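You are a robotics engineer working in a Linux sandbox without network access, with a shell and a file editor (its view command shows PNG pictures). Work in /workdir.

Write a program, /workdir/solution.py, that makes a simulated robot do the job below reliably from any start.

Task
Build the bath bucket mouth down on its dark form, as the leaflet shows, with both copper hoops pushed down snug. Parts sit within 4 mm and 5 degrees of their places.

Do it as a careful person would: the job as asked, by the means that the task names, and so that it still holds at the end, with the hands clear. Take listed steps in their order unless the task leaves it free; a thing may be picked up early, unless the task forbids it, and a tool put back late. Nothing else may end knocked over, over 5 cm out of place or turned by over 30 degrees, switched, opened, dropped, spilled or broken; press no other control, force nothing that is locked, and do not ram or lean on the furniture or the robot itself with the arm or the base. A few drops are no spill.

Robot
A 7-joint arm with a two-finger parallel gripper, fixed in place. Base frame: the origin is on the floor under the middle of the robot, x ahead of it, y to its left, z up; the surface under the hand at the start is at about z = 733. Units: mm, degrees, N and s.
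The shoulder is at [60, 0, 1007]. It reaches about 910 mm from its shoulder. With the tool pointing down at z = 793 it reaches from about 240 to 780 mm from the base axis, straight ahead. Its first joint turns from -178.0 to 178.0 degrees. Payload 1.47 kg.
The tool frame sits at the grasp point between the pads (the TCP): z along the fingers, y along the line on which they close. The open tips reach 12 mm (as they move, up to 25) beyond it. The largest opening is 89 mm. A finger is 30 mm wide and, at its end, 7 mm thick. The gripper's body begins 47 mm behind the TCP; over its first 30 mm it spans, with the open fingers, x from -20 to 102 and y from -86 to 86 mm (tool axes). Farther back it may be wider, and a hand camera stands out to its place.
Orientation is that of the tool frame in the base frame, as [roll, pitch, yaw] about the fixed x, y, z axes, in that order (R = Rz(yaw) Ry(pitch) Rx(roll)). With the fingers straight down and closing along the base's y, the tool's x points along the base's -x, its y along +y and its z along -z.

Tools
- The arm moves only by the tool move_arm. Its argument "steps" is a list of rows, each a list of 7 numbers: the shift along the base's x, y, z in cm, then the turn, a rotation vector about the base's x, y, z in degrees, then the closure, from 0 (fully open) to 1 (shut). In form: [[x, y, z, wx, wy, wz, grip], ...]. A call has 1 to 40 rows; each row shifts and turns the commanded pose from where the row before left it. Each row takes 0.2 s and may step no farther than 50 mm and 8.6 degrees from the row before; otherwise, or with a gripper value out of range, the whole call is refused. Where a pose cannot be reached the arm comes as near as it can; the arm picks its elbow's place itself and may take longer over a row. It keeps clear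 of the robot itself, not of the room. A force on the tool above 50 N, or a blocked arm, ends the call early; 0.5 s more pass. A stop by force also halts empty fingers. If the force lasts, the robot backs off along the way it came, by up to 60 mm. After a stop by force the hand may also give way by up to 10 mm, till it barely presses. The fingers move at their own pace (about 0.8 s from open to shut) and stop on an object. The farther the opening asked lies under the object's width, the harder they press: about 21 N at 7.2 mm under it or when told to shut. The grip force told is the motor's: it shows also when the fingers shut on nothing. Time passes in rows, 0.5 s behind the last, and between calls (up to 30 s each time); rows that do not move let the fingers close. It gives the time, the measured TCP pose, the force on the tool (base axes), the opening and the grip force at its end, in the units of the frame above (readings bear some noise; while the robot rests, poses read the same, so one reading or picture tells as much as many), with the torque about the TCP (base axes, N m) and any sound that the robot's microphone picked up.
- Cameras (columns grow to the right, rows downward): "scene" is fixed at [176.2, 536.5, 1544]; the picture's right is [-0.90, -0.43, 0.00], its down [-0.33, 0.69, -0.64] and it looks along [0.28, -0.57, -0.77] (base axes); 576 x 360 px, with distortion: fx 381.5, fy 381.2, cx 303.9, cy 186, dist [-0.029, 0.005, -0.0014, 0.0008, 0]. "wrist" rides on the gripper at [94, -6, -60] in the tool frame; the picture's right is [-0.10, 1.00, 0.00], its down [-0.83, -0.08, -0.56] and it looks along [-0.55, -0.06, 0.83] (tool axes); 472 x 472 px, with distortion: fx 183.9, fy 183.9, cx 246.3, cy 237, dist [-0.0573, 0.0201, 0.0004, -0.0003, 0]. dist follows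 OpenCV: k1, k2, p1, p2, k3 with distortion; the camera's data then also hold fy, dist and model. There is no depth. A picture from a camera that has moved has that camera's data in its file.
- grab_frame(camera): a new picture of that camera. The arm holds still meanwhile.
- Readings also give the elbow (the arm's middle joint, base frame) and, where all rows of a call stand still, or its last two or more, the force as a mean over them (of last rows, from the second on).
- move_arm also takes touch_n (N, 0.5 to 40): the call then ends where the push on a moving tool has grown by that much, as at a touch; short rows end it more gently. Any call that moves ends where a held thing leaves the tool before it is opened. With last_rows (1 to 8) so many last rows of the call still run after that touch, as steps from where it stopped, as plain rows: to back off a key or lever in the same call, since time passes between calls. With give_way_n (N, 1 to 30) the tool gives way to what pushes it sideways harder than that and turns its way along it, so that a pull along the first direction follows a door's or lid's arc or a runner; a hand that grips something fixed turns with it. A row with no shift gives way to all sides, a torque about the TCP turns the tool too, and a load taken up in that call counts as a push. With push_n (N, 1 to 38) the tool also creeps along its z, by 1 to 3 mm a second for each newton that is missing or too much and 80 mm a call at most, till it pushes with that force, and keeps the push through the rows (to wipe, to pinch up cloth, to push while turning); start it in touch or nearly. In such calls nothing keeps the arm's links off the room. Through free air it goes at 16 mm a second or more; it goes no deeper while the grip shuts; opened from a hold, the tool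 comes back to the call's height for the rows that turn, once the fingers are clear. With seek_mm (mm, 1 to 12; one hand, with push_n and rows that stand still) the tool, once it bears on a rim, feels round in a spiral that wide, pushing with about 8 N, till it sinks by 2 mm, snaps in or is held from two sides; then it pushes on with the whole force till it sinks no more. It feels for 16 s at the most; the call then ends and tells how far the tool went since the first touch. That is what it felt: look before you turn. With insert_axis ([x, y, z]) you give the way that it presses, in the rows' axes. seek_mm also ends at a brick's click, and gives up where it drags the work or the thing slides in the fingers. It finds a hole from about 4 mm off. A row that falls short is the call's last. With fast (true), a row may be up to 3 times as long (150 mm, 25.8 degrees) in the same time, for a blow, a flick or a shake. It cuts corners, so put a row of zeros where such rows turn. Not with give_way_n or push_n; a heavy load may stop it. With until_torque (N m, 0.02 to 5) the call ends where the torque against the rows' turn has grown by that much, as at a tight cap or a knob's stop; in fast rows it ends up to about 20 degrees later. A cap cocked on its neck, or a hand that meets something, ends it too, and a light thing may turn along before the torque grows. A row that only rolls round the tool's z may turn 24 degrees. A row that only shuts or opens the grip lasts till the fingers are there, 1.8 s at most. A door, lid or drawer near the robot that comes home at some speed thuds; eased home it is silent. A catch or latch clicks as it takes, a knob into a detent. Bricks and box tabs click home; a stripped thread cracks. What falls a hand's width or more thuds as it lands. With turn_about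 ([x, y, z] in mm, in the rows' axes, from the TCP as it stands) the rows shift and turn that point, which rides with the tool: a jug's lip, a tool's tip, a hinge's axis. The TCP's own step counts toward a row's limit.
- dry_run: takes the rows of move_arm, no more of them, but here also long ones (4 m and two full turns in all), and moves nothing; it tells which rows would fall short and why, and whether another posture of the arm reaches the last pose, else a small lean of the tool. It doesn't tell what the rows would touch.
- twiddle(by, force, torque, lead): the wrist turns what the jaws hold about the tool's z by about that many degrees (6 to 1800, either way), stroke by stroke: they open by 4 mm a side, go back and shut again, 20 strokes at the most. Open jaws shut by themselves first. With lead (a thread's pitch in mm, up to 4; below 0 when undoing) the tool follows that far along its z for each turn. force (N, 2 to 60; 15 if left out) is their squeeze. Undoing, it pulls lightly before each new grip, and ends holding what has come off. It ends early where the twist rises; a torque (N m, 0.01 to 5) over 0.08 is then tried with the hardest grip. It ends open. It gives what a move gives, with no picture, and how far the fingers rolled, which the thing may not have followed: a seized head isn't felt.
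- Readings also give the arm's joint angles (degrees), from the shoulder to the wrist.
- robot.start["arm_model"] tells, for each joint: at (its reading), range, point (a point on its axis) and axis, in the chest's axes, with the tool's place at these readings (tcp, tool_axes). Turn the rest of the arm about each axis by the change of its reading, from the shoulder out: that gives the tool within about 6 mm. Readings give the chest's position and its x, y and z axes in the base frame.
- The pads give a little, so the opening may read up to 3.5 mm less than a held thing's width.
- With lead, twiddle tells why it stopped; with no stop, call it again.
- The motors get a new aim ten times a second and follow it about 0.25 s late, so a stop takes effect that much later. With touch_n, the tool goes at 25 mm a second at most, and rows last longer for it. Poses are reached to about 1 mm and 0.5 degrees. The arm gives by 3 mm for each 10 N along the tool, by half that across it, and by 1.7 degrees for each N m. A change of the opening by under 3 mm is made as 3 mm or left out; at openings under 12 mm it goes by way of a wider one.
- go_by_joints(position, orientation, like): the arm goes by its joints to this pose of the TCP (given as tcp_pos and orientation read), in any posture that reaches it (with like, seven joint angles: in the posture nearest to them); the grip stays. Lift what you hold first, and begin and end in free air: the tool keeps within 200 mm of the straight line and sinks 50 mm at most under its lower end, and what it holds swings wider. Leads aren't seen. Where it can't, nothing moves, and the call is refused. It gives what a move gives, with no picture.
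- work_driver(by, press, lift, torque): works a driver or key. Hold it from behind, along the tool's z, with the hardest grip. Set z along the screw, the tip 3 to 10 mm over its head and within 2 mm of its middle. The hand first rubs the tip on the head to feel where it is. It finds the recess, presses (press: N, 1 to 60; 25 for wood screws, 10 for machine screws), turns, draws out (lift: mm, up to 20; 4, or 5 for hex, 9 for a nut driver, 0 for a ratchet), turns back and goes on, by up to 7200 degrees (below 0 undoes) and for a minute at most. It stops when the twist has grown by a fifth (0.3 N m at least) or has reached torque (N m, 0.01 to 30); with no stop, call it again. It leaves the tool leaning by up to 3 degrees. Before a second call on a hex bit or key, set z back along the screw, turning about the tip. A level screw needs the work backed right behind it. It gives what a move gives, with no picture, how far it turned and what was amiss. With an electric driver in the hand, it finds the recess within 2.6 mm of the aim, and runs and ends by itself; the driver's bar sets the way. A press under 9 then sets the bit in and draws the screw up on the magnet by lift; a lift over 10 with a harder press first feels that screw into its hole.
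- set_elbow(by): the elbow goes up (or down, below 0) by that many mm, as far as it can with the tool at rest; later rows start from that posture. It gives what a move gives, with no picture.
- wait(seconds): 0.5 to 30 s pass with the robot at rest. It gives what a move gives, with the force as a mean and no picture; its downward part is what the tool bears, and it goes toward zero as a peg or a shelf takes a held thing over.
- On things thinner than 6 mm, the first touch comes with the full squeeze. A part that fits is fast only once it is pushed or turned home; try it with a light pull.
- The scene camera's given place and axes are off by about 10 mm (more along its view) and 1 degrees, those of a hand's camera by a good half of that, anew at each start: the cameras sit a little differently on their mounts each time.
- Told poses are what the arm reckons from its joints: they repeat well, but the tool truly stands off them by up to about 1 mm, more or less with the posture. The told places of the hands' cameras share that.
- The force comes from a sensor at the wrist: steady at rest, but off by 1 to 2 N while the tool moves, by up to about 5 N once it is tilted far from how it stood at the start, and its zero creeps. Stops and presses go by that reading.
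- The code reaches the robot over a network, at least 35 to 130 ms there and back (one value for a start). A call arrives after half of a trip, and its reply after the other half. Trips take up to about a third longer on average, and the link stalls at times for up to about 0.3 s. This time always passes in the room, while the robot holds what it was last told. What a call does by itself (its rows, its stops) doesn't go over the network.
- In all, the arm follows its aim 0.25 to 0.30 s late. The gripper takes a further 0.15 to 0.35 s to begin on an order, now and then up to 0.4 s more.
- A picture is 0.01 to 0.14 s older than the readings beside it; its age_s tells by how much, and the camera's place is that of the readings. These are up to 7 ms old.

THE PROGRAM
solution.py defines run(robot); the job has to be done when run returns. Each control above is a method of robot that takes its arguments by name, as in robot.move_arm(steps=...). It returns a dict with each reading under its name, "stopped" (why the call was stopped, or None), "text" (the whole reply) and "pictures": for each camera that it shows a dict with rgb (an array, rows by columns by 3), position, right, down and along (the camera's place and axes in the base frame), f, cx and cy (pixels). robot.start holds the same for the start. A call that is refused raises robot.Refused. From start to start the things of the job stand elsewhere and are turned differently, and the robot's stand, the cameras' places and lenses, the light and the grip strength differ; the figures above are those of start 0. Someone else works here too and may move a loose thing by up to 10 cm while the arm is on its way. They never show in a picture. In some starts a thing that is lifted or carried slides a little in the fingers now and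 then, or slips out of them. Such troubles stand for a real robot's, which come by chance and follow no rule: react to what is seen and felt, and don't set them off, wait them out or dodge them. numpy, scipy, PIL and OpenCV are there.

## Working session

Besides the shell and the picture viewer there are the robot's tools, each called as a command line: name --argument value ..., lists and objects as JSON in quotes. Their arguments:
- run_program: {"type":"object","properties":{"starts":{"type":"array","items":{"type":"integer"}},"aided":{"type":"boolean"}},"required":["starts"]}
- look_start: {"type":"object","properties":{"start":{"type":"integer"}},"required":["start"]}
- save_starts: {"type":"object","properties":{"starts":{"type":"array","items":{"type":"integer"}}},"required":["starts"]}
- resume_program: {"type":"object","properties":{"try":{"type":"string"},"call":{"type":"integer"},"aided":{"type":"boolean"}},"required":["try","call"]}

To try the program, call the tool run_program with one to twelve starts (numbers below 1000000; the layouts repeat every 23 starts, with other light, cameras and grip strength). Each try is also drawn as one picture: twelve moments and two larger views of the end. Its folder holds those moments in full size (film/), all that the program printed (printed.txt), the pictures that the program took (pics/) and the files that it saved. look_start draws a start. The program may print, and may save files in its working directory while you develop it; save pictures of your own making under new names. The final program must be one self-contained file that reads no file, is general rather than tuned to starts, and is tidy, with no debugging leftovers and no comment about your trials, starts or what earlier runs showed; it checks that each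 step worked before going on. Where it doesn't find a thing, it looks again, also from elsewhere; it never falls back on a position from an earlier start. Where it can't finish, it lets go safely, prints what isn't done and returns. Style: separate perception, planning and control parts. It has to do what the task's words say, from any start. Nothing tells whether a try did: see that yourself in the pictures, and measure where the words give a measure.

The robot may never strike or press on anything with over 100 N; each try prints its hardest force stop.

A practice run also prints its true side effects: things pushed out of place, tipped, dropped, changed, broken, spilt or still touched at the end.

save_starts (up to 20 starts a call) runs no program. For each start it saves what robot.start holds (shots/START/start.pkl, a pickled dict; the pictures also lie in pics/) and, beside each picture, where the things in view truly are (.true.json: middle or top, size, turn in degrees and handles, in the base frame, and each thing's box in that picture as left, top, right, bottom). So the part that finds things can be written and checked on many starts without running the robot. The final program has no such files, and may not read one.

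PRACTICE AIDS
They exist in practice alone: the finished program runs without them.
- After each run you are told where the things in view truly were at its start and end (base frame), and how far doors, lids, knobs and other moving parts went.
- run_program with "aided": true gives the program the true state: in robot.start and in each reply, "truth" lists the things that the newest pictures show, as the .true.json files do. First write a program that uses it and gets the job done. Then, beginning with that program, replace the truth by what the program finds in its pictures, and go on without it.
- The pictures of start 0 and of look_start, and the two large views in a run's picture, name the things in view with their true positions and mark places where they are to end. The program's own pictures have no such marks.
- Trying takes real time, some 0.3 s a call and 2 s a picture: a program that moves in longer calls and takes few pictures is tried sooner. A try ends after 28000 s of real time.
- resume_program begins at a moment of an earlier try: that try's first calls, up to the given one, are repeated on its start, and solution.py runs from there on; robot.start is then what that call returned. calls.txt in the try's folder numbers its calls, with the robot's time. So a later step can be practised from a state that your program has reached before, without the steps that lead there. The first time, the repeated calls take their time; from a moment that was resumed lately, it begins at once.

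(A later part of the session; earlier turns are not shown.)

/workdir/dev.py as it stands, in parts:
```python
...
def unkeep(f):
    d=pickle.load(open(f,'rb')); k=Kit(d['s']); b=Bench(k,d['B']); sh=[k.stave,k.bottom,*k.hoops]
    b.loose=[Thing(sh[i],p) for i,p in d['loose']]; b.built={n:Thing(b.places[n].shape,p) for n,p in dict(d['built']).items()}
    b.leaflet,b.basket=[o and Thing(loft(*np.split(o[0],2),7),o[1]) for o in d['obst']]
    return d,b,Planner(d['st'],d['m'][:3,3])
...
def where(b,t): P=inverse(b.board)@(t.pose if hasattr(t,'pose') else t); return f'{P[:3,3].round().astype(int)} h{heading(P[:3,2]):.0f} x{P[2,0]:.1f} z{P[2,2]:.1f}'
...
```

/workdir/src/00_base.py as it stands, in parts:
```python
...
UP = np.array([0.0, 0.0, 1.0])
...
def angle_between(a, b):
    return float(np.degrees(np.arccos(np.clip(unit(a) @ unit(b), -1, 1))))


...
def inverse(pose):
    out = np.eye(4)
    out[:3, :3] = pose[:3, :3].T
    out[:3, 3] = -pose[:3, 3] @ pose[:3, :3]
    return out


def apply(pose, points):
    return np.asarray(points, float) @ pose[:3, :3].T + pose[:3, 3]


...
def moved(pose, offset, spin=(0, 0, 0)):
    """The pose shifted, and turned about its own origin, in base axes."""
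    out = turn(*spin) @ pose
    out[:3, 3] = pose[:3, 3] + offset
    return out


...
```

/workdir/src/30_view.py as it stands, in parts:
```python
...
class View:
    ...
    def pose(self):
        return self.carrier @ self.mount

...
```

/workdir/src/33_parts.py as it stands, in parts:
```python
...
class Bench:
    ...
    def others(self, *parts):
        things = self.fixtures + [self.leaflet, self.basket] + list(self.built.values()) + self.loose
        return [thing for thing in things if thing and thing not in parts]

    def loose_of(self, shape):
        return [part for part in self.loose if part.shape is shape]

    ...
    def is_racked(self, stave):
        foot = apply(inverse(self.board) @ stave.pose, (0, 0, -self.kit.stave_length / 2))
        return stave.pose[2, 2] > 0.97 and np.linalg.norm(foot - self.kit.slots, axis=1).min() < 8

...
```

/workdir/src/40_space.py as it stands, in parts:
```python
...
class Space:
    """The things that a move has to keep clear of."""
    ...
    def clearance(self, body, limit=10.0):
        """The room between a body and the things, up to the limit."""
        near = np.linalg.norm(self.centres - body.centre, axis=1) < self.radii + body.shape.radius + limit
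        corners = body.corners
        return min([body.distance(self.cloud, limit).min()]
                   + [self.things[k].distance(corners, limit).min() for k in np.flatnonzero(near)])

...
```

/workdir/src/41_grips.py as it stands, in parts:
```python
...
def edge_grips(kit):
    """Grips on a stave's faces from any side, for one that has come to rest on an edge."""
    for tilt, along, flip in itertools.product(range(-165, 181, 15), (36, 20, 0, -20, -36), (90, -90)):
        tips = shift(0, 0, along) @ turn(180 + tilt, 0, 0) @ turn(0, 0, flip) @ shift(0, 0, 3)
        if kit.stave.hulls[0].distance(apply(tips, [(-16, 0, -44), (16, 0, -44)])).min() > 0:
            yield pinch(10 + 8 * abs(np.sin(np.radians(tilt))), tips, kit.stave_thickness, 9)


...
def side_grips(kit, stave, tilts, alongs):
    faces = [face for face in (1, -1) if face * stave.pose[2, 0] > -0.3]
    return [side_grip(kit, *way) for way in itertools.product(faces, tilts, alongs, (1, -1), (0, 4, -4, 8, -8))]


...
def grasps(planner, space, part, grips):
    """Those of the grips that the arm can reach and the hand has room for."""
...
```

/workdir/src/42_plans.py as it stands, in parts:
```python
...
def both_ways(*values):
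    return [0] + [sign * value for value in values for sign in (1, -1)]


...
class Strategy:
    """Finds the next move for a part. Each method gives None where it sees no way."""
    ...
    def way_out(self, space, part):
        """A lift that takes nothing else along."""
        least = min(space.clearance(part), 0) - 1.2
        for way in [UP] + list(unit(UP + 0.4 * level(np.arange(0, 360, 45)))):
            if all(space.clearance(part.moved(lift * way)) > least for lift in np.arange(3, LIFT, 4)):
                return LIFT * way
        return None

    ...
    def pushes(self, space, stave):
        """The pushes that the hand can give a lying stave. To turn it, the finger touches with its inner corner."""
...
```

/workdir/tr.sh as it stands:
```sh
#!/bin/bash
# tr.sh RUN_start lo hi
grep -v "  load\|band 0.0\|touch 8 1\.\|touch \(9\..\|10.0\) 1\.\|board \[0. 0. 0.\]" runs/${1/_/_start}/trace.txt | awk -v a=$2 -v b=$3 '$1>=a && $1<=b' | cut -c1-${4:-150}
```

```bash
cd /workdir && cat n.py dev.py && cat src/41_grips.py
```

```text
from lib import *
def show(b,m):
    if m is None: return 'NONE'
    if isinstance(m,Push): return f'PUSH {where(b,m.part)} -> {where(b,m.track[-1])} lean {angle_between(m.way[0][:3,2],-UP):.0f} g{m.opening}'
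    return f'pick {where(b,m.part)} c{m.grasp.cost:.0f} w{m.grasp.grip.width:.0f} -> {where(b,m.place)}'
if __name__=='__main__':
  for a in sys.argv[1:]:
    run,c=a.replace('_','_start').split(':'); d,b,pl=unkeep(f'/workdir/runs/{run}/s_{int(c):04d}.pkl'); S=Strategy(pl,b); t0=time.time()
    seat=next(p for n,p in b.places.items() if n not in b.built).pose
    print(a,show(b,S.next_for_seat(seat)),f'{time.time()-t0:.0f}s')
import pickle,os,traceback,time,glob
np.set_printoptions(precision=1,suppress=True,linewidth=200)
RES='039'; REV=[]; LOG=[]; FULL={}; CALLS=[0]; NOW=[0]
def say(*a):
    with open('trace.txt','a') as f: print(f'{CALLS[0]:4d} {NOW[0]:5.0f}',*[round(float(x),2) if isinstance(x,(float,np.floating)) else x for x in a],file=f)
def look(self,name=''):
    picture = self.robot.grab_frame(camera="wrist")["pictures"]["wrist"]
    LOG.append(dict(name=name,call=CALLS[0],cam='wrist',pic={k:v for k,v in picture.items() if k!='rgb'},pose=self.pose.copy(),gap=self.gap))
    return View(picture, self.pose, self.mount, self.pose, self.gap)
Arm.look=look
def eul(T): return Rotation.from_matrix(T[:3,:3]).as_euler('xyz',degrees=True)
def delta(A,B): D=inverse(A)@B; return f'{D[:3,3]} {eul(D)}'
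class Counted:
    def __init__(s,r): s.r=r; s.start=r.start; s.Refused=r.Refused
    def __getattr__(s,n):
        def f(**k):
            CALLS[0]+=1; FULL[CALLS[0]]=[n,k]
            try: o=getattr(s.r,n)(**k)
            except s.Refused as e: CALLS[0]-=1; raise
            NOW[0]=o.get('time_s',NOW[0]); FULL[CALLS[0]].append({a:b for a,b in o.items() if a!='pictures'})
            if o.get('stopped') and 'touch_n' not in k: say('STOP',o['stopped'],o['force'])
            if o.get('sound') or 'thud' in o.get('text',''): say('SOUND',o.get('sound'))
            return o
        return f
def keep(w,name):
    b=w.bench; k=b.kit; kinds={k.stave:0,k.bottom:1,k.hoops[0]:2,k.hoops[1]:3}
    st=getattr(w,'st',None) or {k:w.arm.robot.start[k] for k in ('arm_model','chest position','chest axes')}
    pickle.dump(dict(s=k.scale,B=b.board,m=w.arm.mount,st=st,opening=w.arm.opening,loose=[(kinds[t.shape],t.pose) for t in b.loose],built={n:t.pose for n,t in b.built.items()},
      obst=[t and (t.shape.corners,t.pose) for t in (b.leaflet,b.basket)],call=CALLS[0],joints=w.arm.joints),open(name,'wb'))
def unkeep(f):
    d=pickle.load(open(f,'rb')); k=Kit(d['s']); b=Bench(k,d['B']); sh=[k.stave,k.bottom,*k.hoops]
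    b.loose=[Thing(sh[i],p) for i,p in d['loose']]; b.built={n:Thing(b.places[n].shape,p) for n,p in dict(d['built']).items()}
    b.leaflet,b.basket=[o and Thing(loft(*np.split(o[0],2),7),o[1]) for o in d['obst']]
    return d,b,Planner(d['st'],d['m'][:3,3])
def resume(robot):
    q=np.array(robot.start['joint angles']) if 'joint angles' in robot.start else None; r=robot.r.wait(seconds=0.5)
    fs=sorted(glob.glob(f'/workdir/runs/{RES}*/s_*.pkl'))[::-1]
    f=min(fs,key=lambda f:np.abs(pickle.load(open(f,'rb'))['joints']-r['joint angles']).max().round(1))
    d,b,pl=unkeep(f); w=Builder.__new__(Builder); w.st=d['st']; CALLS[0]=d['call']+1; print('resumed',f[14:])
    a=w.arm=Arm.__new__(Arm); a.robot=robot; a.note(r); a.mount=d['m']; a.opening=d['opening']
    w.planner=pl; w.kinematics=pl.kinematics; w.bench=b; w.load=w.job=w.just_seen=None; w.strategy=Strategy(pl,b); w.find_bench=lambda:None
    return w
def spy(cls,name,after=None,before=None):
    g=globals(); old=getattr(cls,name) if cls else g[name]
    def new(*a,**k):
        if before: before(*a,**k)
        r=old(*a,**k)
        if after: after(r,*a,**k)
        return r
    setattr(cls,name,new) if cls else g.__setitem__(name,new)
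def where(b,t): P=inverse(b.board)@(t.pose if hasattr(t,'pose') else t); return f'{P[:3,3].round().astype(int)} h{heading(P[:3,2]):.0f} x{P[2,0]:.1f} z{P[2,2]:.1f}'
def spies():
    spy(Builder,'step',before=lambda w,n:(keep(w,f's_{CALLS[0]:04d}.pkl'),say('STEP',n)))
    spy(Handler,'pick',lambda r,w,m:say(' picked',r,w.arm.gap,m.grasp.grip.width,w.arm.force),lambda w,m:say(' pick',where(w.bench,m.part),f'c{m.grasp.cost:.0f} ->',where(w.bench,m.place)))
    spy(Handler,'push',None,lambda w,m:say(' push',where(w.bench,m.part),'->',where(w.bench,m.track[-1]),f'lean {angle_between(m.way[0][:3,2],-UP):.0f} g{m.opening}'))
    spy(Bench,'find_again',lambda r,b,V,t,*g:say('  seen',EdgeMatch(V,[r],b.others(r),2).score(),delta(t.pose,r.pose),where(b,r)))
    spy(Bench,'survey',lambda r,b,V,*e:say('survey',len(b.built),[where(b,t) for t in b.loose if not b.is_racked(t)],len(b.loose)))
    spy(None,'fit_load',lambda r,v,l:(LOG[-1].update(load=l.pose,radius=l.shape.radius),say('  load',r[1],delta(l.pose,r[0].pose))))
    spy(Arm,'touch',lambda r,a,*p,**k:(a.stopped or r>1) and say('  touch',k['force'],r,a.force,(a.stopped or '')[:30]))
    spy(None,'find_band',lambda r,V,k,B,H:say('  band',r[1],'h %.1f'%((r[0][2,3]-B[2,3])-H[0]-14),eul(inverse(B)@r[0])[:2]))
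    spy(Bench,'refit',lambda r,b,V,t,*g:t in b.built.values() and REV.append([r[1],*(inverse(t.pose)@r[0].pose)[:3,3]]))
    def rev(r,b,V):
        R=np.array(REV[::-1]+[[1,0,0,0]]*2*(len(REV)<2)); REV.clear(); say('  review',len(V),r,len(b.built),R[:,0].min(),'r',R[1:,1].mean(),'t',R[1:,2].mean(),'max',np.abs(R[:,1:]).max(0))
    spy(Bench,'review',rev)
    spy(None,'refind_board',lambda r,V,k,B:say('  board',delta(B,r)))
    spy(Trouble,'__init__',None,lambda s,m:say('TROUBLE',m))
def run(robot):
    robot=Counted(robot); spies()
    try:
        if robot.start.get('time_s',1)>0: w=resume(robot)
        else: w=Builder(robot)
        main(w)
    except Exception as e: print('EXC',repr(e),[(f.name,f.lineno) for f in traceback.extract_tb(e.__traceback__)][-4:])
    finally: pickle.dump(LOG,open('log.pkl','wb')); pickle.dump(FULL,open('full.pkl','wb'))
def main(w):
    w.build(); w.withdraw(); print('missing',len(w.missing()))
# ======================================================================================
# Planning: grips
# ======================================================================================

# In the part's frame, `local` is the tool's pose at the deepest and `give` how far it may stay short.
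Grip = collections.namedtuple("Grip", "cost local give width")
# `pose` is the tool's pose on the part, `before` the one that it comes from, `cramp` the room that it lacks.
Grasp = collections.namedtuple("Grasp", "cost cramp grip pose before opening")

BOTTOM_DEPTH = 20.0
HOOP_DEPTH = 8.0
SIDE_BITE = 7.0


def pinch(cost, tips, width, give):
    """The grip whose fingertips are at this pose."""
    return Grip(cost, tips @ shift(0, 0, -fingertip(width)), -give * tips[:3, 2], width)


def face_grips(kit):
    """Grips on the two faces of a stave's narrow end, which stands clear of the bucket's bottom."""
    for tilt, flip in itertools.product((0, 10, -10, 20, -20, 30, -30), (90, -90)):
        depth = 13.5 * kit.scale - 15 * abs(np.sin(np.radians(tilt)))
        tips = shift(0, 0, kit.stave_length / 2 - depth) @ turn(180 + tilt, 0, 0) @ turn(0, 0, flip)
        yield pinch(abs(tilt), tips, kit.stave_thickness, 3)


def edge_grips(kit):
    """Grips on a stave's faces from any side, for one that has come to rest on an edge."""
    for tilt, along, flip in itertools.product(range(-165, 181, 15), (36, 20, 0, -20, -36), (90, -90)):
        tips = shift(0, 0, along) @ turn(180 + tilt, 0, 0) @ turn(0, 0, flip) @ shift(0, 0, 3)
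        if kit.stave.hulls[0].distance(apply(tips, [(-16, 0, -44), (16, 0, -44)])).min() > 0:
            yield pinch(10 + 8 * abs(np.sin(np.radians(tilt))), tips, kit.stave_thickness, 9)


def side_grip(kit, face, tilt, along, flip, roll):
    """A grip across a stave's width, from over one face (1: round, -1: flat).

    The tool leans towards the narrow end by the tilt, and sideways by the roll.
    """
    sine, cosine, sense = abs(np.sin(np.radians(tilt))) + 1e-6, np.cos(np.radians(tilt)), np.copysign(1, tilt)
    behind, ahead = 4 * sine / cosine, min(4 * cosine / sine, 30)
    corner = np.array([2.1 * kit.scale - face * SIDE_BITE, 0, along + sense * (ahead - behind) / 2])
    tips = frame(corner + 15 * np.array([face * sine, 0, -sense * cosine]), (-face * cosine, 0, -sense * sine),
                 y=(0, flip, 0)) @ turn(roll, 0, 0)
    width = kit.stave_width(along)
    give = SIDE_BITE - 2 - face * width / 2 * abs(np.radians(roll))
    cost = abs(tilt) / 5 + abs(along) / 5 + 4 * abs(roll)
    return pinch(cost, tips, width, 0)._replace(give=np.array([face * give, 0, 0]))


def side_grips(kit, stave, tilts, alongs):
    faces = [face for face in (1, -1) if face * stave.pose[2, 0] > -0.3]
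    return [side_grip(kit, *way) for way in itertools.product(faces, tilts, alongs, (1, -1), (0, 4, -4, 8, -8))]


def bottom_grips(kit):
    """Grips on the bottom's faces, over the side that its x axis points to."""
    return [pinch(0, frame((kit.bottom_apothem - BOTTOM_DEPTH, 0, 0), (-1, 0, 0), y=flip * UP),
                  kit.bottom_thickness, 1) for flip in (1, -1)]


def hoop_grips(kit, hoop):
    """Grips on a hoop's wall, on the side that its x axis points to."""
    tips = shift(kit.hoop_radii[kit.hoops.index(hoop.shape)] - 0.6, 0, kit.hoop_height / 2 - HOOP_DEPTH)
    return [pinch(0, tips @ turn(180, 0, 0) @ turn(0, 0, flip), kit.hoop_wall + 2, 2) for flip in (90, -90)]


def deepest(planner, space, part, grip):
    """The tool's pose in this grip, as deep as there is room for, and by how much room is lacking.

    The pose is None if that is too shallow.
    """
    give, short = part.pose[:3, :3] @ grip.give, 0.0
    while short <= np.linalg.norm(give):
        pose = moved(part.pose @ grip.local, short * unit(give))
        room = planner.room(space, pose, grip.width, limit=1.5)
        if room > -0.7:
            return pose, short + 1.5 - room
        short -= room + 0.5
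    return None, short


def grasps(planner, space, part, grips):
    """Those of the grips that the arm can reach and the hand has room for."""
    for grip in grips:
        pose = part.pose @ grip.local
        if pose[2, 2] > -0.3 or not planner.arm_is_clear(space, planner.kinematics.posture(pose)):
            continue
        pose, cramp = deepest(planner, space, part, grip)
        if pose is None:
            continue
        for spare, before in itertools.product((14, 9, 5), (pose @ shift(0, 0, -28), moved(pose, 28 * UP))):
            if (planner.is_clear(space, [pose, before], grip.width + spare + 2, margin=-0.3, step=6)
                    and planner.kinematics.follow([before, pose, moved(pose, LIFT * UP)]) is not None):
                yield Grasp(grip.cost + (14 - spare) ** 2 / 5, cramp, grip, pose, before, grip.width + spare)
                break


@functools.cache
def pushers(depth):
    """For pushing along x at an upper edge in the origin: openings, tool poses and the widths that touch.

    The most upright come first. The tips reach below the edge by the depth, and meet it so steeply that they
    do not ride over it.
    """
    found = []
    leans = [(0, 0)] + list(itertools.product((10, 20, 27, 34, 41, 48), range(0, 360, 20)))
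    fingers = {gap: np.vstack([box(*ranges, spacing=0.4).edges[:, 0] for ranges in hand_boxes(gap)[0:6:5]])
               for gap in (0, 44)}
    for (lean, towards), gap, twist in itertools.product(leans, fingers, (90, -90, 0, 180, 50, -50, 130, -130)):
        pose = turn(*lean * level(towards)) @ turn(180, 0, 0) @ turn(0, 0, twist)
        x, y, z = apply(pose, fingers[gap]).T
        below, beside = z < z.min() + depth - 1.5, z < z.min() + depth + 0.5
        front = x[beside].max()
        touching = y[beside & (x > front - 1)]
        if front - x[below].max() < 1.3 and np.ptp(touching) < 32 and np.ptp(x[beside]) < 34:
            found.append((gap, moved(pose, (-front, -touching.mean(), -z.min() - depth)), np.ptp(touching)))
    return found
```

```bash
cd /workdir && cat src/61_handler.py src/62_builder.py
```

```text
# ======================================================================================
# Control: handling parts
# ======================================================================================

# How far the downward hand gives for each newton on it.
GIVE = np.array([0.15, 0.15, 0.3])


class Handler(Scout):
    """Carries out transfers and pushes. `job` is the transfer under way."""

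    def __init__(self, robot):
        super().__init__(robot)
        self.strategy = self.job = self.just_seen = None

    def reach_in(self, pose):
        """Goes the last bit of the way to a part, and gives up if the fingers meet something."""
        start = self.arm.pose
        if self.arm.touch(pose, force=8, step=4) > 3:
            self.arm.move(start, step=15)
            raise Trouble("the fingers met something on their way in")
        self.arm.move(pose)

    def pick(self, move):
        """Has a close look at the part, grips it and lifts it. Tells whether the plan still held."""
        arm = self.arm
        arm.grip(move.grasp.opening)
        if move.part is self.just_seen:
            self.travel(move.grasp.before)
        else:
            self.just_seen = self.bench.find_again(self.look_closely(move.grasp.before), move.part)
            before, move = arm.pose, self.strategy.again(move, self.just_seen)
            if move is None or apart(before, move.grasp.before) > 25:
                return False
            arm.opening = move.grasp.opening
            arm.move(move.grasp.before, step=15)
        self.job, self.just_seen = move, None
        self.reach_in(move.grasp.pose)
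        self.bench.loose.remove(move.part)
        self.load = Thing(move.part.shape, inverse(move.grasp.pose) @ move.part.pose)
        self.close_on(move.grasp)
        self.pull_free(move.lift)
        self.check_grip()
        return True

    def pull_free(self, lift):
        """Lifts the load gently. A stave that is stuck upright is rocked to and fro until it comes."""
        arm, start, part = self.arm, self.arm.pose, self.job.part
        stands = part.shape is self.bench.kit.stave and abs(part.pose[2, 2]) > 0.9
        for lean in both_ways(*[18] * 6) if stands else both_ways(3):
            if lean:
                self.rock(start @ turn(0, lean, 0))
            if arm.touch(moved(arm.pose, lift), force=np.clip(10 + arm.force[2], 4, 10), step=4) < 10:
                if lean:
                    self.check_load()
                return
        self.rock(start)
        raise Trouble("a part did not come free")

    def rock(self, attitude):
        """Turns the hand into an attitude about the load's far end, keeping up a light pull."""
        arm, space = self.arm, Space(self.bench.others())
        way = [arm.pose] + between(arm.pose, attitude, np.inf, 4)
        for before, after in zip(way, way[1:]):
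            spin, lever = difference(before, after)[1], -1.5 * arm.pose[:3, :3] @ self.load.centre
            goal = moved(arm.pose, apply(turn(*spin), lever) - lever + GIVE * (arm.force + 7 * UP), spin)
            if self.planner.room(space, goal, arm.gap) < 3 or self.kinematics.solve(goal, arm.joints) is None:
                return
            arm.touch(goal, force=8, step=4)
            self.check_grip()

    def close_on(self, grasp):
        """Shuts the fingers; again a little higher if they catch on the support."""
        arm = self.arm
        arm.grip(0)
        for height in (1.2, 2.4):
            if arm.gap > grasp.grip.width + 3.5:
                arm.grip(grasp.opening)
                arm.move(moved(grasp.pose, height * UP))
                arm.grip(0)
        self.check_grip()

    def is_holding(self):
        width = self.job.grasp.grip.width
        return self.arm.gap > max(width - 5, width / 3)

    def check_grip(self):
        if not self.is_holding():
            raise Trouble("the part is not between the fingers")
        if self.arm.gap > self.job.grasp.grip.width + 4:
            raise Trouble("the fingers hold something other than was meant")

    def check_load(self, felt=False):
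        """Looks how the part sits in the hand by now."""
        self.check_grip()
        load, score = fit_load(self.arm.look(), self.load, felt)
        if score < 0.35:
            raise Trouble("the part in the hand is not seen where it should be")
        self.load = load

    def tool_for(self, place, offset=(0, 0, 0)):
        return moved(place @ inverse(self.load.pose), offset)

    def bring_over(self, place, offset):
        """Carries the load to near its place, and makes sure that it can be set down as it sits in the hand."""
        self.travel(self.tool_for(place, offset))
        self.check_load()
        if self.planner.room(Space(self.bench.others()), self.tool_for(place), self.arm.gap) < 0:
            raise Trouble("the part has slid too far in the fingers")

    def feel_foot(self, perch):
        """Touches a stave down at a place, to learn how far it has slid along its length."""
        arm, contact = self.arm, self.tool_for(perch)
        arm.touch(moved(contact, 12 * UP), force=4, step=4)
        felt = 1.5 < arm.touch(moved(contact, -6 * UP), force=3, step=0.8) < 17
        if felt:
            self.load = Thing(self.load.shape, self.load.pose @ shift(0, 0, contact[2, 3] - arm.pose[2, 3]))
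        arm.move_by(12 * UP, step=6)
        self.check_load(felt)

    def insert(self, place, depth, outward):
        """Lowers a stave's foot into a groove of this depth, coming from a little outward.

        Tells whether that went smoothly.
        """
        arm, across, gripped = self.arm, unit(place[:3, 0] * (1, 1, 0)), self.load
        self.bring_over(place, (depth + 25) * UP + 2 * outward * across)
        smooth = apart(gripped.pose, self.load.pose) < 1.6
        for error in (0, 0, -1.2, 1.2, -2.4, 2.4):
            if outward and not smooth:
                self.feel_foot(moved(place, depth * UP + 2 * outward * across))
            entry = moved(place, (depth + 7) * UP + error * across)
            if arm.touch(self.tool_for(entry, outward * across), self.tool_for(entry), force=4, step=4) < 2.5:
                self.check_load()
                arm.settle(self.tool_for(entry), step=3)
                if arm.touch(self.tool_for(entry, -(depth + 8) * UP), force=5, step=1.5) < 1 + 0.55 * depth:
                    self.check_grip()
                    return smooth
            arm.move_by(12 * UP + outward * across, step=8)
            self.check_load()
            smooth = False
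        raise Trouble("a stave's foot did not go into its groove")

    def release(self, spare=14):
        """Opens the fingers and draws them off the part. Gives the part as it was left."""
        arm = self.arm
        part = Thing(self.load.shape, arm.pose @ self.load.pose)
        arm.grip(self.job.grasp.grip.width + spare)
        self.job = self.load = None
        arm.move(arm.pose @ shift(0, 0, -30), step=10)
        return part

    def put_aside(self, move):
        """Stands a stave in a slot, or lays it flat."""
        if abs(move.place[2, 2]) > 0.5:
            self.insert(move.place, self.bench.kit.slot_height, 0)
        else:
            self.bring_over(move.place, 30 * UP)
            self.arm.move(self.tool_for(move.place), step=10)
            self.arm.touch(self.tool_for(move.place, (1 - HOVER) * UP), force=3)
        self.bench.loose.append(self.release())

    def push(self, move):
        """Has a close look at a lying stave, pushes it if it is still there, and finds it again."""
        arm, bench, part = self.arm, self.bench, move.part
        arm.grip(move.opening)
        above = moved(move.way[0], LIFT * UP)
        if part is not self.just_seen:
            self.just_seen = bench.find_again(self.look_round(part.centre), part)
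            return
        self.strategy.pushed_from.append(part)
        self.travel(above)
        self.reach_in(move.way[0])
        arm.touch(*move.way[1:], force=7, step=6)
        arm.move_by(RUN_UP * unit(difference(move.way[-1], move.way[-2])[0]))
        arm.touch(moved(arm.pose, 20 * UP), force=8, step=5)
        guesses = [bench.settled(Thing(part.shape, pose)).moved(0 * UP, spin * UP)
                   for pose in move.track[1::2] for spin in (0, 12, -12, 25, -25)]
        self.just_seen = bench.find_again(self.look_round(guesses[-1].centre), part, guesses)

    def poise(self, tips, across):
        """Brings the shut fingertips to a point from above, and gives the tool's pose there."""
        pose = self.planner.upright(Space(self.bench.others()), tips, across)
        if self.arm.opening:
            self.arm.grip(0)
        self.travel(moved(pose, 15 * UP))
        self.reach_in(pose)
        return pose

    def let_go(self):
        """Gives up a transfer: puts back what the hand holds, or else sets it down where it is."""
        arm, job = self.arm, self.job
        if job:
            self.strategy.failed_at += [job.grasp.pose, job.place]
        if self.load and self.is_holding():
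            goal = job.grasp.pose
            try:
                if apart(arm.pose, goal) > LIFT + 5:
                    self.travel(moved(goal, job.lift))
            except Trouble:
                goal = moved(arm.pose, (self.bench.table_height - arm.pose[2, 3]) * UP)
            arm.touch(goal, force=5, step=3)
            self.bench.loose.append(self.release(job.grasp.opening - job.grasp.grip.width))
        self.job = self.load = self.just_seen = None


# ======================================================================================
# Control: the job
# ======================================================================================

MOST_STEPS = 150
MOST_TROUBLES = 7
PRESS_SIDES = (45, -135, 135, -45)


class Builder(Handler):
    """Goes through the steps of the leaflet. Each step brings the next part nearer to its place."""

    def loose_part(self, name):
        parts = self.bench.loose_of(self.bench.places[name].shape)
        if not parts:
            raise Trouble(f"{name} is not in sight")
        return parts[0]

    def inspect(self):
        gone = self.bench.review(self.look_at_form())
        if gone:
            raise Trouble(f"{gone[0]} has gone from the bucket")

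    def lay_bottom(self, name):
        on_form = self.bench.loose_near(name, 75, 5)
        if on_form:
            self.centre_bottom(name, on_form)
            return
        move = self.strategy.for_bottom(self.loose_part(name))
        if move is None:
            raise Trouble("there is no way to grip the bottom")
        if self.pick(move):
            self.bring_over(move.place, 15 * UP)
            self.arm.touch(self.tool_for(move.place, UP), force=5, step=4)
            self.check_grip()
            self.bench.loose.append(self.release(10))

    def centre_bottom(self, name, bottom):
        """Pushes the bottom by its sides until it lies true on the form."""
        bench, home = self.bench, self.bench.places[name]
        for slack in np.linspace(1.2, 2.2, 10):
            bottom = bench.find_again(self.look_at_form(), bottom, [home])
            offset = (bottom.centre - home.centre) * (1, 1, 0)
            spin = wrap(heading(bottom.pose[:3, 0]) - heading(home.pose[:3, 0]), 30)
            if max(np.linalg.norm(offset), abs(spin)) < slack:
                bench.build_in(name, bottom)
                return
            outward, point, stroke = self.strategy.nudge(offset, spin)
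            start = self.poise(point + (FINGER_WIDTH / 2 + 4) * outward - 2.2 * UP, outward)
            self.arm.move(moved(start, -4 * outward), step=4)
            self.arm.settle(moved(start, stroke - 4 * outward), step=4)
            self.arm.move_by(5 * outward)
        raise Trouble("the bottom could not be centred")

    def stand_stave(self, name):
        bench, seat = self.bench, self.bench.places[name].pose
        astray = bench.loose_near(name, 20, 45)
        if astray and astray.pose[:3, 0] @ seat[:3, 0] > 0.8 and astray.pose[2, 2] > 0:
            self.right_stave(name, astray)
            return
        move = self.strategy.next_for_seat(seat)
        if move is None:
            raise Trouble("no stave that can be gripped is in sight")
        if isinstance(move, Push):
            self.push(move)
        elif self.pick(move):
            if move.place is seat:
                self.seat_stave(name)
            else:
                self.put_aside(move)

    def seat_stave(self, name):
        """Stands the held stave in the groove, lets it lean on the form, and looks whether it does."""
        bench, kit, seat = self.bench, self.bench.kit, self.bench.places[name]
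        foot = shift(0, 0, -kit.stave_length / 2)
        place = seat.pose @ foot @ shift(-0.6, 0, 0) @ turn(0, 1, 0) @ inverse(foot)
        smooth = self.insert(place, kit.lip - kit.floor, 6)
        self.release()
        found, score = fit([self.arm.look()], seat, bench.others(), ROUGH, STEADY)
        bench.build_in(name)
        if not smooth or score < 0.45 or apart(seat.pose, found.pose) > 3 or len(bench.built) > STAVES:
            self.inspect()

    def right_stave(self, name, stave):
        """Presses a stave that has risen back into the groove, or slides one that has shifted back to its seat."""
        arm, bench, seat = self.arm, self.bench, self.bench.places[name]
        out, aside, rise = (stave.centre - seat.centre) @ seat.pose[:3, :3]
        has_risen = rise > 2 and np.hypot(out, aside) < 2.5 + rise / 10
        if bench.is_hooped() or has_risen and bench.corrections[name] % 2:
            start = self.poise(apply(stave.pose, (bench.kit.stave_length / 2 + 6) * UP), seat.pose[:3, 0])
            arm.touch(moved(start, -(rise + 9) * seat.pose[:3, 2]), force=25)
            arm.move_by(10 * UP)
        else:
            move = self.strategy.along_wall(stave, seat.pose)
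            if move is None:
                raise Trouble(f"there is no way to grip {name}")
            self.just_seen = stave
            self.pick(move)
            arm.touch(self.tool_for(seat.pose, max(rise, 0) * UP + move.lift), force=6, step=1)
            arm.touch(moved(arm.pose, -(max(rise, 0) + 3) * UP), force=10)
            arm.move_by(GIVE * arm.force * UP)
            self.release()
        bench.build_in(name, stave)
        self.inspect()

    def fit_hoop(self, name):
        if self.bench.loose_near(name, 5, 80):
            self.press_hoop(name)
            return
        arm, move = self.arm, self.strategy.for_hoop(self.loose_part(name))
        if move is None:
            raise Trouble(f"there is no way to grip {name}")
        if not self.pick(move):
            return
        tilts = [move.place] + between(move.place, self.strategy.dipped(move), 1, 1)

        def tool_at(height):
            return min((self.tool_for(place, height * UP) for place in tilts), key=lambda pose: pose[2, 2])

        self.bring_over(move.place, 80 * UP)
        for height in (35, 15):
            arm.settle(tool_at(height), step=10)
            self.check_load()
        arm.settle(tool_at(11), step=8)
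        arm.touch(tool_at(0), force=4)
        arm.touch(*between(arm.pose, self.tool_for(tilts[-1]), 1, 1), force=4)
        self.release()
        self.inspect()

    def press_hoop(self, name):
        """Pushes a hoop that hangs round the wall down at four sides, and looks how it sits then."""
        bench = self.bench
        hoop, count = bench.loose_near(name, 5, 80), bench.corrections[name]
        bench.corrections[name] += 1
        sides = level(self.kinematics.bearing(hoop.centre) + np.array(PRESS_SIDES))
        for outward in sorted(sides, key=lambda side: side @ hoop.pose[:3, 2]):
            self.press_edge(hoop, bench.places[name], outward, (0.5, 1.2, 0)[count % 3])
        self.inspect()
        hoop = bench.loose_near(name, 5, 80)
        if hoop and bench.is_down(name, hoop.pose, min(count - 0.9, 3)):
            bench.build_in(name, hoop)
        elif count > 4:
            raise Trouble(f"{name} does not go down")

    def press_edge(self, hoop, place, outward, play):
        """Runs the fingertips down the wall, this much off it, onto the hoop's edge, and pushes it home."""
        arm, kit, origin = self.arm, self.bench.kit, self.bench.board[:3, 3]

        def on_wall(height):
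            return origin + (kit.outer_radius(height) + FINGER_WIDTH / 2 + play) * outward + height * UP

        def edge_of(part):
            slope = -outward @ part.pose[:3, 2]
            return (part.centre - origin)[2] + kit.hoop_height / 2 + kit.hoop_radii.mean() * slope

        edge, home = edge_of(hoop), edge_of(place)
        start = on_wall(edge + 6) + 5 * outward
        poised = self.poise(start, outward)
        arm.settle(moved(poised, on_wall(edge + 5) - start), step=3)
        arm.touch(moved(poised, on_wall(edge - 3) - start), force=3, step=0.7)
        if arm.pose[2, 3] - poised[2, 3] + edge + 6 > home - 1.5:
            arm.touch(moved(poised, on_wall(home - 5) - start), force=25, step=1)
        arm.move_by(5 * outward + 8 * UP)

    def missing(self):
        return [name for name in self.bench.places if name not in self.bench.built]

    def take_stock(self):
        """Finds out anew where everything is."""
        bench, views = self.bench, self.look_round()
        bench.set_board(refind_board(views, bench.kit, bench.board))
        near = self.look_at_form()
        earlier, bench.loose = bench.loose, []
        bench.review(near)
        bench.survey(views + near, earlier)

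    def step(self, name):
        kit = self.bench.kit
        steps = {kit.bottom: self.lay_bottom, kit.stave: self.stand_stave}
        steps.get(self.bench.places[name].shape, self.fit_hoop)(name)

    def build(self):
        """Takes step after step, and takes stock whenever one goes wrong."""
        self.find_bench()
        self.strategy = Strategy(self.planner, self.bench)
        troubles, in_doubt = collections.Counter(), False
        for _ in range(MOST_STEPS):
            try:
                if in_doubt:
                    self.let_go()
                    self.take_stock()
                    in_doubt = False
                if not self.missing():
                    return
                self.step(self.missing()[0])
            except (Trouble, ValueError) as trouble:
                print(f"Trouble: {trouble}.")
                in_doubt = True
                troubles[len(self.bench.built)] += 1
                if troubles[len(self.bench.built)] > MOST_TROUBLES:
                    return

    def withdraw(self):
        """Lets go, and raises the hand clear of everything."""
        self.let_go()
        arm = self.arm
        way = self.planner.ascent(Space(self.bench.others()), arm.pose, arm.joints, arm.gap)
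        arm.move(*(pose for pose, _ in way if pose[2, 3] < self.bench.table_height + 260))


def run(robot):
    builder = Builder(robot)
    for stage in (builder.build, builder.withdraw):
        try:
            stage()
        except Exception as error:
            print(f"Gave up: {error}.")
    missing = builder.missing() if builder.bench else ["all parts"]
    print(f"Not in place: {', '.join(missing)}." if missing else "The bucket is built, with both hoops pushed down.")
```

```bash
cd /workdir && cat z.py; python z.py 039_81:632 039_79:647; ./tr.sh 039_start81 560 700 | tail -40
```

```text
from lib import *
# z.py RUN_start:call ... crops of the non-racked staves in the best views before the call
rows=[]
for a in sys.argv[1:]:
    run,c=a.replace('_','_start').split(':'); c=int(c)
    d,b,pl=unkeep(f'/workdir/runs/{run}/s_{c:04d}.pkl'); V=logged(run,c-66,c)[2]
    t=[t for t in b.loose_of(b.kit.stave) if not b.is_racked(t)][-1]
    V=sorted([v for v in V if v.shows(v.project(t.corners)).all()],key=lambda v:np.linalg.norm(v.eye-t.centre))[:3]
    rows.append(np.hstack([draw(v,[t] if k==0 else [],b.others(t),sc=2,centre=t.centre,size=150) for k,v in enumerate(V)]+[top(b,sc=.5,org=(420,620),size=(600,1080))]))
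    print(a,'shoulder',apply(inverse(b.board),pl.kinematics.shoulder).round(),'r',np.linalg.norm((t.centre-pl.kinematics.shoulder)[:2]).round())
cv2.imwrite('v/p.png',np.vstack(rows))
039_81:632 shoulder [-500.    2.  260.] r 668.0
039_79:647 shoulder [-498.  -75.  266.] r 861.0grep: runs/039_startstart81/trace.txt: No such file or directory
```

View /workdir/v/p.png

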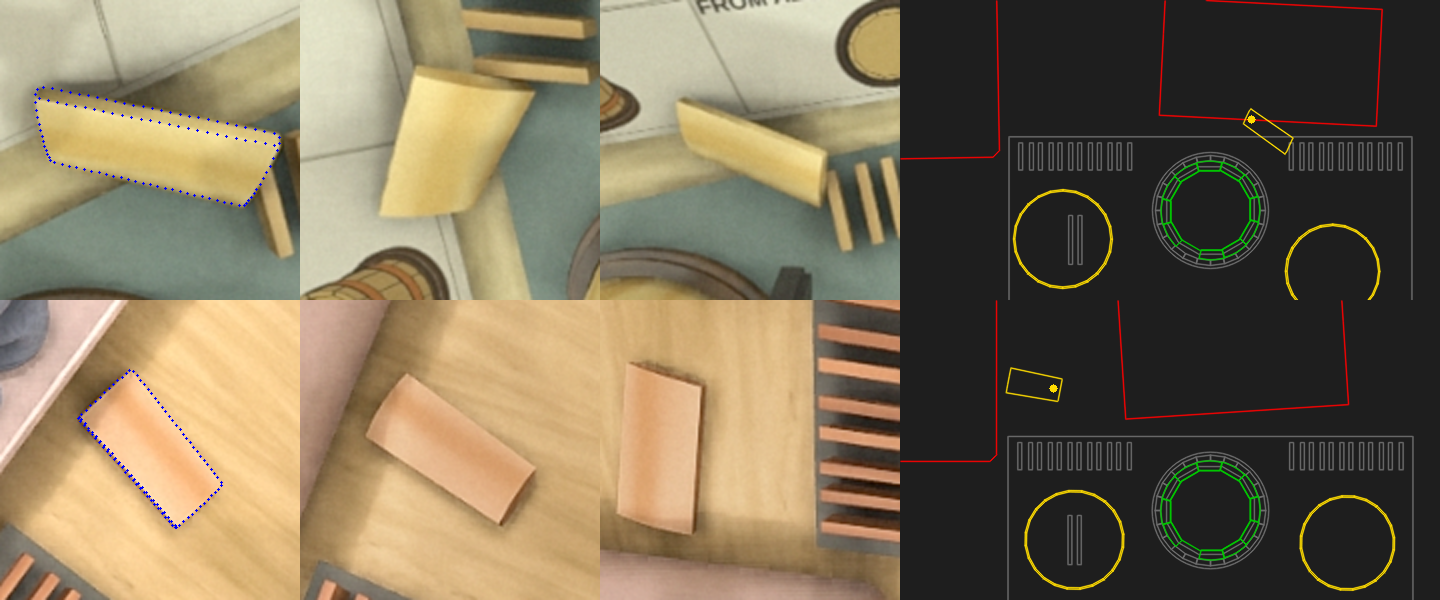

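```bash
cd /workdir && cat src/40_space.py; ./tr.sh 039_81 560 700 | tail -30
```

```text
# ======================================================================================
# Planning: reach and clearance
# ======================================================================================

LIFT = 36.0
HOVER = 6.0
ARM_RADIUS = 60.0
SPARE = 5.0
LEAST_SPARE = 1.5


class Kinematics:
    """The arm's joints, from the model that the robot tells."""

    def __init__(self, start):
        model = start["arm_model"]
        chest = shift(*start["chest position"])
        chest[:3, :3] = np.transpose(start["chest axes"])
        self.rest = np.array(model["at"])
        self.low, self.high = np.transpose(model["range"])
        self.points = apply(chest, model["point"])
        self.axes = unit(model["axis"] @ chest[:3, :3].T)
        self.tool = chest @ frame(model["tcp"], model["tool_axes"][2], x=model["tool_axes"][0])
        self.shoulder = self.points[0]
        self.span = np.linalg.norm(self.points[[3, 5]] - self.points[[0, 3]], axis=1).sum()
        wrist = apply(inverse(self.tool), self.points[5])
        self.wrist_offset, self.wrist_depth = np.hypot(*wrist[:2]), -wrist[2]

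    def bearing(self, point):
        return heading(point - self.shoulder)

    def forward(self, joints):
        """The tool's pose, and a point on and the direction of each joint's axis."""
        spin, offset = np.eye(3), np.zeros(3)
        points, axes = np.empty((7, 3)), np.empty((7, 3))
        for k, angle in enumerate(np.radians(joints - self.rest)):
            points[k], axes[k] = spin @ self.points[k] + offset, spin @ self.axes[k]
            spin = spin @ cv2.Rodrigues(self.axes[k] * angle)[0]
            offset = points[k] - spin @ self.points[k]
        pose = shift(*offset)
        pose[:3, :3] = spin
        return pose @ self.tool, points, axes

    def slack(self, joints):
        """How far the arm is from its limits: in degrees for the joints, in mm for the stretch."""
        stretch = np.linalg.norm(self.forward(joints)[1][5] - self.shoulder)
        return min(*(joints - self.low), *(self.high - joints), self.span - stretch)

    def solve(self, pose, joints, elbow_up=False, spare=SPARE):
        """The joints nearest to the given ones that reach the pose with some slack to spare, or None."""
        joints = np.array(joints, float)
        for _ in range(25):
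            now, points, axes = self.forward(joints)
            error = np.r_[(pose[:3, 3] - now[:3, 3]) / 300, cv2.Rodrigues(pose[:3, :3] @ now[:3, :3].T)[0].ravel()]
            if np.abs(error).max() < 0.002:
                joints[6] = wrap(joints[6]) if elbow_up else joints[6]
                return joints if self.slack(joints) > spare else None
            jacobian = np.vstack([np.cross(axes, now[:3, 3] - points).T / 300, axes.T])
            jacobian[:, 2] *= not elbow_up
            step = jacobian.T @ np.linalg.solve(jacobian @ jacobian.T + 0.001 * np.eye(6), error)
            joints += np.degrees(step / max(1, np.abs(step).max() / 0.5))
        return None

    def may_reach(self, pose):
        x, y, z = (self.shoulder - pose[:3, 3]) @ pose[:3, :3]
        return np.hypot(np.hypot(x, y) - self.wrist_offset, z + self.wrist_depth) < self.span

    def posture(self, pose, spare=SPARE):
        """The joints that reach the pose with the elbow up, or None."""
        if not self.may_reach(pose):
            return None
        seed = np.array([self.bearing(apply(pose, (0, 0, -self.wrist_depth))), 15, 0, 110, 0, 60, 0.0])
        now = self.forward(seed)[0]
        now = turn(*unit(np.cross(now[:3, 2], pose[:3, 2])) * angle_between(now[:3, 2], pose[:3, 2])) @ now
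        seed[6] = heading(pose[:3, 0] @ now[:3, :3])
        return self.solve(pose, seed, elbow_up=True, spare=spare)

    def follow(self, poses):
        """The joints at the end of straight moves through the poses, or None."""
        joints = self.posture(poses[0])
        for a, b in zip(poses, poses[1:]):
            for pose in between(a, b, 60, 15):
                joints = None if joints is None else self.solve(pose, joints)
        return joints

    def sweep(self, start, goal):
        """The joints and the tool's poses on the way as all joints turn evenly."""
        count = int(np.abs((goal - start) * [3, 3, 2, 3, 2, 2, 1]).max() / 10) + 3
        return [(joints, self.forward(joints)[0]) for joints in np.linspace(start, goal, count)]

    def forearm(self, joints):
        """Points along the middle of the arm from the elbow to the wrist, whose motor stands out to one side."""
        tool, points, axes = self.forward(joints)
        wrist = [points[5] - 35 * axes[5], apply(tool, [0, 0, -self.wrist_depth])]
        return np.vstack([np.linspace(points[3], points[5], 8), wrist])


class Hand:
    """The shape of the gripper with its camera and wrist."""

    def __init__(self, camera):
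        x, y, z = camera
        self.fixed = [((20, x + 20), (y - 22, y + 22), (z - 50, z + 13)), ((-40, 40), (-40, 40), (-290, -175))]
        self.shapes = {}

    def at(self, pose, gap):
        gap = round(gap)
        if gap not in self.shapes:
            boxes = [box(*ranges, spacing=40) for ranges in hand_boxes(gap) + self.fixed]
            self.shapes[gap] = sum(boxes[1:], boxes[0])
        return Thing(self.shapes[gap], pose)


class Space:
    """The things that a move has to keep clear of."""

    def __init__(self, things):
        self.things = list(things)
        self.centres = np.array([thing.centre for thing in self.things])
        self.radii = np.array([thing.shape.radius for thing in self.things])
        self.cloud = np.vstack([apply(thing.pose, thing.shape.edges[:, 0]) for thing in self.things])

    def clearance(self, body, limit=10.0):
        """The room between a body and the things, up to the limit."""
        near = np.linalg.norm(self.centres - body.centre, axis=1) < self.radii + body.shape.radius + limit
        corners = body.corners
        return min([body.distance(self.cloud, limit).min()]
                   + [self.things[k].distance(corners, limit).min() for k in np.flatnonzero(near)])

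    def distance(self, points, limit=10.0):
        return min(thing.distance(points, limit).min() for thing in self.things)


class Planner:
    """Checks moves for reach and clearance. A load is a thing whose pose is given in the tool's frame."""

    def __init__(self, start, camera):
        self.kinematics, self.hand = Kinematics(start), Hand(camera)

    def downward(self, point, twist, pitch=0.0):
        """The tool pointing down at a point, its camera turned by the twist from the far side."""
        return (shift(*point) @ turn(0, 0, self.kinematics.bearing(point) - twist) @ turn(180, 0, 0)
                @ turn(0, pitch, 0))

    def room(self, space, pose, gap, load=None, limit=10.0):
        bodies = [self.hand.at(pose, gap)] + ([Thing(load.shape, pose @ load.pose)] if load else [])
        return min(space.clearance(body, limit) for body in bodies)

    def is_clear(self, space, poses, gap, load=None, margin=2.0, step=15.0):
        """Whether straight moves through the poses keep the margin."""
        way = [poses[0]] + [pose for a, b in zip(poses, poses[1:]) for pose in between(a, b, step, 10)]
        return all(self.room(space, pose, gap, load, margin + 1) >= margin for pose in way)

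    def arm_is_clear(self, space, joints):
        return joints is not None and space.distance(self.kinematics.forearm(joints), ARM_RADIUS) >= ARM_RADIUS

    def upright(self, space, tips, across):
        """The shut hand pointing down with its tips at a point, and the fingers' width along a direction."""
        for x in (across, -across):
            pose = frame(tips + fingertip(0) * UP, -UP, x=x)
            joints = self.kinematics.follow([moved(pose, LIFT * UP), pose])
            if self.room(space, pose, 0) > 0 and self.arm_is_clear(space, joints):
                return pose
        raise Trouble("the fingers have no room to push")

    def can_hover(self, space, pose):
        """Whether the open hand can be at this pose with room to spare."""
        return (self.room(space, pose, WIDE_OPEN, limit=25) > 22
                and self.arm_is_clear(space, self.kinematics.posture(pose)))

    def ascent(self, space, pose, joints, gap, load=None):
        """Poses, with their joints, that lead up from a pose: straight up where they can, else aside or turning."""
        kinematics, margin = self.kinematics, self.room(space, pose, gap, load, 6.0) - 1.5
        for _ in range(30):
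            here, spare = pose[:3, 3], min(kinematics.slack(joints) - 0.1, SPARE)
            inward = -level(kinematics.bearing(here))
            easing = 6 * unit(difference(pose, self.downward(here, 0.9 * joints[6]))[1])
            for share, spin in itertools.product((0, 0.3, -0.3, 0.8, -0.8, 3, -3), (0 * UP, easing)):
                goal = moved(pose, 20 * unit(UP + share * inward), spin)
                reached = kinematics.solve(goal, joints, spare=spare)
                if reached is not None and self.is_clear(space, between(pose, goal, 11, 10), gap, load, margin):
                    pose, joints = goal, reached
                    yield pose, joints
                    break
            else:
                return

    def stops(self, start, goal):
        """The joints at which a swing has to stop over so that the tool does not sag on its way."""
        first, middle, last = (self.kinematics.forward(q)[0] for q in (start, (start + goal) / 2, goal))
        sag = (first[:3, 3] + last[:3, 3]) / 2 - middle[:3, 3]
        if sag[2] < 40 and np.linalg.norm(sag) < 170:
            return [goal]
        joints = self.kinematics.solve(moved(middle, max(sag[2], 0) * UP), (start + goal) / 2)
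        joints = (start + goal) / 2 if joints is None else joints
        return self.stops(start, joints) + self.stops(joints, goal)

    def swing_is_clear(self, space, start, goal, gap, load):
        return all(self.room(space, pose, gap, load, 25) > 20 and self.arm_is_clear(space, joints)
                   for joints, pose in self.kinematics.sweep(start, goal))

    def route(self, space, start, joints, goal, gap, load):
        """The poses to rise through, the joints to swing through, and the poses that lead down to the goal."""
        ways = [(start, joints)], [(goal, self.kinematics.posture(goal, LEAST_SPARE))]
        if ways[1][0][1] is not None and self.room(space, goal, gap, load) > -0.5:
            ascents = [self.ascent(space, *way[0], gap, load) for way in ways]
            for height in (max if load else min)(start[2, 3], goal[2, 3]) + np.arange(-5, 450, 20):
                for way, ascent in zip(ways, ascents):
                    while way[-1][0][2, 3] < height and (step := next(ascent, None)):
                        way.append(step)
                first, last = (way[-1][1] for way in ways)
                stops = self.stops(first, last)
                if all(self.swing_is_clear(space, *leg, gap, load) for leg in zip([first] + stops, stops)):
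                    return [pose for pose, _ in ways[0][1:]], stops, [pose for pose, _ in reversed(ways[1])]
        raise Trouble("there is no free way to a pose")


 564   854   touch 5 1.98 [0.2 0.6 3.7] 
 567   856 STEP stave 12
 567   856 TROUBLE no stave that can be gripped is in sight
 632   961   review 6 [] 12 0.65 r -0.25 t 0.13 max [0.7 0.9 0.3]
 632   961 survey 12 ['[-57 295   9] h59 x0.0 z1.0', '[-122 -244   10] h-103 x-0.0 z1.0', '[ 158 -115   20] h55 x0.6 z-0.2'] 3
 632   961 STEP stave 12
 632   961 TROUBLE no stave that can be gripped is in sight
 696  1057   review 6 [] 12 0.62 r -0.3 t 0.04 max [0.7 1.  0.2]
 696  1057 survey 12 ['[-57 295   9] h79 x0.0 z1.0', '[-122 -245   10] h-111 x-0.0 z1.0', '[ 158 -115   20] h55 x0.6 z-0.2'] 3
 696  1057 STEP stave 12
 696  1057 TROUBLE no stave that can be gripped is in sight
```

```bash
cd /workdir && cat > e15.py <<'E'
from lib import *
a=sys.argv[1]
run,c=a.replace('_','_start').split(':'); d,b,pl=unkeep(f'/workdir/runs/{run}/s_{int(c):04d}.pkl'); S=Strategy(pl,b)
t=[t for t in b.loose_of(b.kit.stave) if not b.is_racked(t)][-1]
sp=Space(b.others(t)); print('clear',sp.clearance(t),'way',S.way_out(sp,t))
print([round(sp.clearance(t.moved(l*UP)),1) for l in range(0,36,4)])
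print('leaflet',apply(inverse(b.board),b.leaflet.corners).round())
print('stave',apply(inverse(b.board),t.corners).round()[:,2].min(), b.table_height-b.board[2,3])
G=edge_grips(b.kit); g=list(grasps(pl,sp,t,G)); print(len(g),[(round(x.cost),round(x.cramp,1),round(angle_between(x.pose[:3,2],-UP))) for x in g])
G=side_grips(b.kit,t,both_ways(14,24,35,45,55),both_ways(14,28,38)); g=list(grasps(pl,sp,t,G)); print(len(g),[(round(x.cost),round(x.cramp,1),round(angle_between(x.pose[:3,2],-UP))) for x in g])
P=list(S.pushes(sp,t)); print(len(P)); 
for m in P: print(where(b,m.track[-1]),len(m.track))
E
python e15.py 039_81:632; grep -n "def settled" -A22 src/33_parts.py; grep -n "leaflet" src/*.py
```

```text
clear -2.5792615847061597 way [ 0.  0. 36.]
[np.float64(-2.6), np.float64(-0.6), np.float64(1.4), np.float64(3.4), np.float64(4.2), np.float64(6.7), np.float64(9.4), np.float64(10.0), np.float64(10.0)]
leaflet [[ 169. -332.   -8.]
 [ 239. -335.  -49.]
 [ 261.   99.  -49.]
 [ 190.  102.   -8.]
 [ 331. -340.  274.]
 [ 402. -343.  233.]
 [ 424.   90.  233.]
 [ 353.   94.  274.]]
stave -8.0 -8.78019533125564
0 []
0 []
4
[ 151 -108   20] h44 x0.6 z-0.2 4
[ 144 -100   20] h33 x0.6 z-0.2 8
[140 -91  20] h21 x0.6 z-0.2 12
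[137 -82  20] h10 x0.6 z-0.2 16
282:    def settled(self, stave):
283-        """A lying stave as it would drop flat on the table, if nothing fixed is under it."""
284-        centre = np.r_[stave.centre[:2], self.table_height + self.kit.stave_thickness / 2]
285-        flat = Thing(stave.shape, frame(centre, stave.pose[:3, 2] * (1, 1, 0), x=stave.pose[2, 0] * UP))
286-        return flat if separation(flat, self.fixtures[1]) > 0 else stave
287-
288-    def refit(self, views, part, guesses=()):
289-        """The part where the views show it, and its score. It is taken to have stayed unless they tell otherwise."""
290-        others = self.others(part)
291-        found, score = fit(views, part, others, ROUGH, STEADY)
292-        nearby = [part.moved(way * axis) for way in (5, -5, 11, -11) for axis in part.pose[:3, :3].T]
293-        rival, better = best_fit(views, [part, *nearby, *guesses], others)
294-        if part.shape is self.kit.stave and part in self.loose:
295-            rival, better = fit_stave(views, rival, others)
296-        return (rival, better) if better > score + 0.07 else (found, score)
297-
298-    def find_again(self, views, part, guesses=()):
299-        """Corrects the pose of a loose part from new views, and gives the part as it is now."""
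300-        found, score = self.refit(views, part, guesses)
301-        if score < (0.4 if part.shape in self.kit.hoops else 0.45):
302-            raise Trouble("a part is not where it was")
303-        self.loose[self.loose.index(part)] = found = self.resting(found)
304-        return found
src/20_kit.py:69:        """Where this stave is stood, in the board's frame; the leaflet starts in front.
src/33_parts.py:175:def find_leaflet(lines, board, table):
src/33_parts.py:226:        self.kit, self.leaflet, self.basket = kit, None, None
src/33_parts.py:239:        things = self.fixtures + [self.leaflet, self.basket] + list(self.built.values()) + self.loose
src/33_parts.py:264:        corners = np.vstack([thing.corners for thing in (self.fixtures[1], self.leaflet, self.basket) if thing])
src/33_parts.py:269:        gap = min(separation(part, other) for other in self.others(part, self.basket, self.leaflet))
src/33_parts.py:271:                                        for thing, least in ((self.leaflet, 12), (self.basket, 0)) if thing)
src/33_parts.py:368:        self.leaflet = self.leaflet or find_leaflet(lines, board, self.table_height)
src/33_parts.py:391:                poses, covers = [], self.others(*self.fixtures, self.leaflet, self.basket)
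src/62_builder.py:11:    """Goes through the steps of the leaflet. Each step brings the next part nearer to its place."""
```

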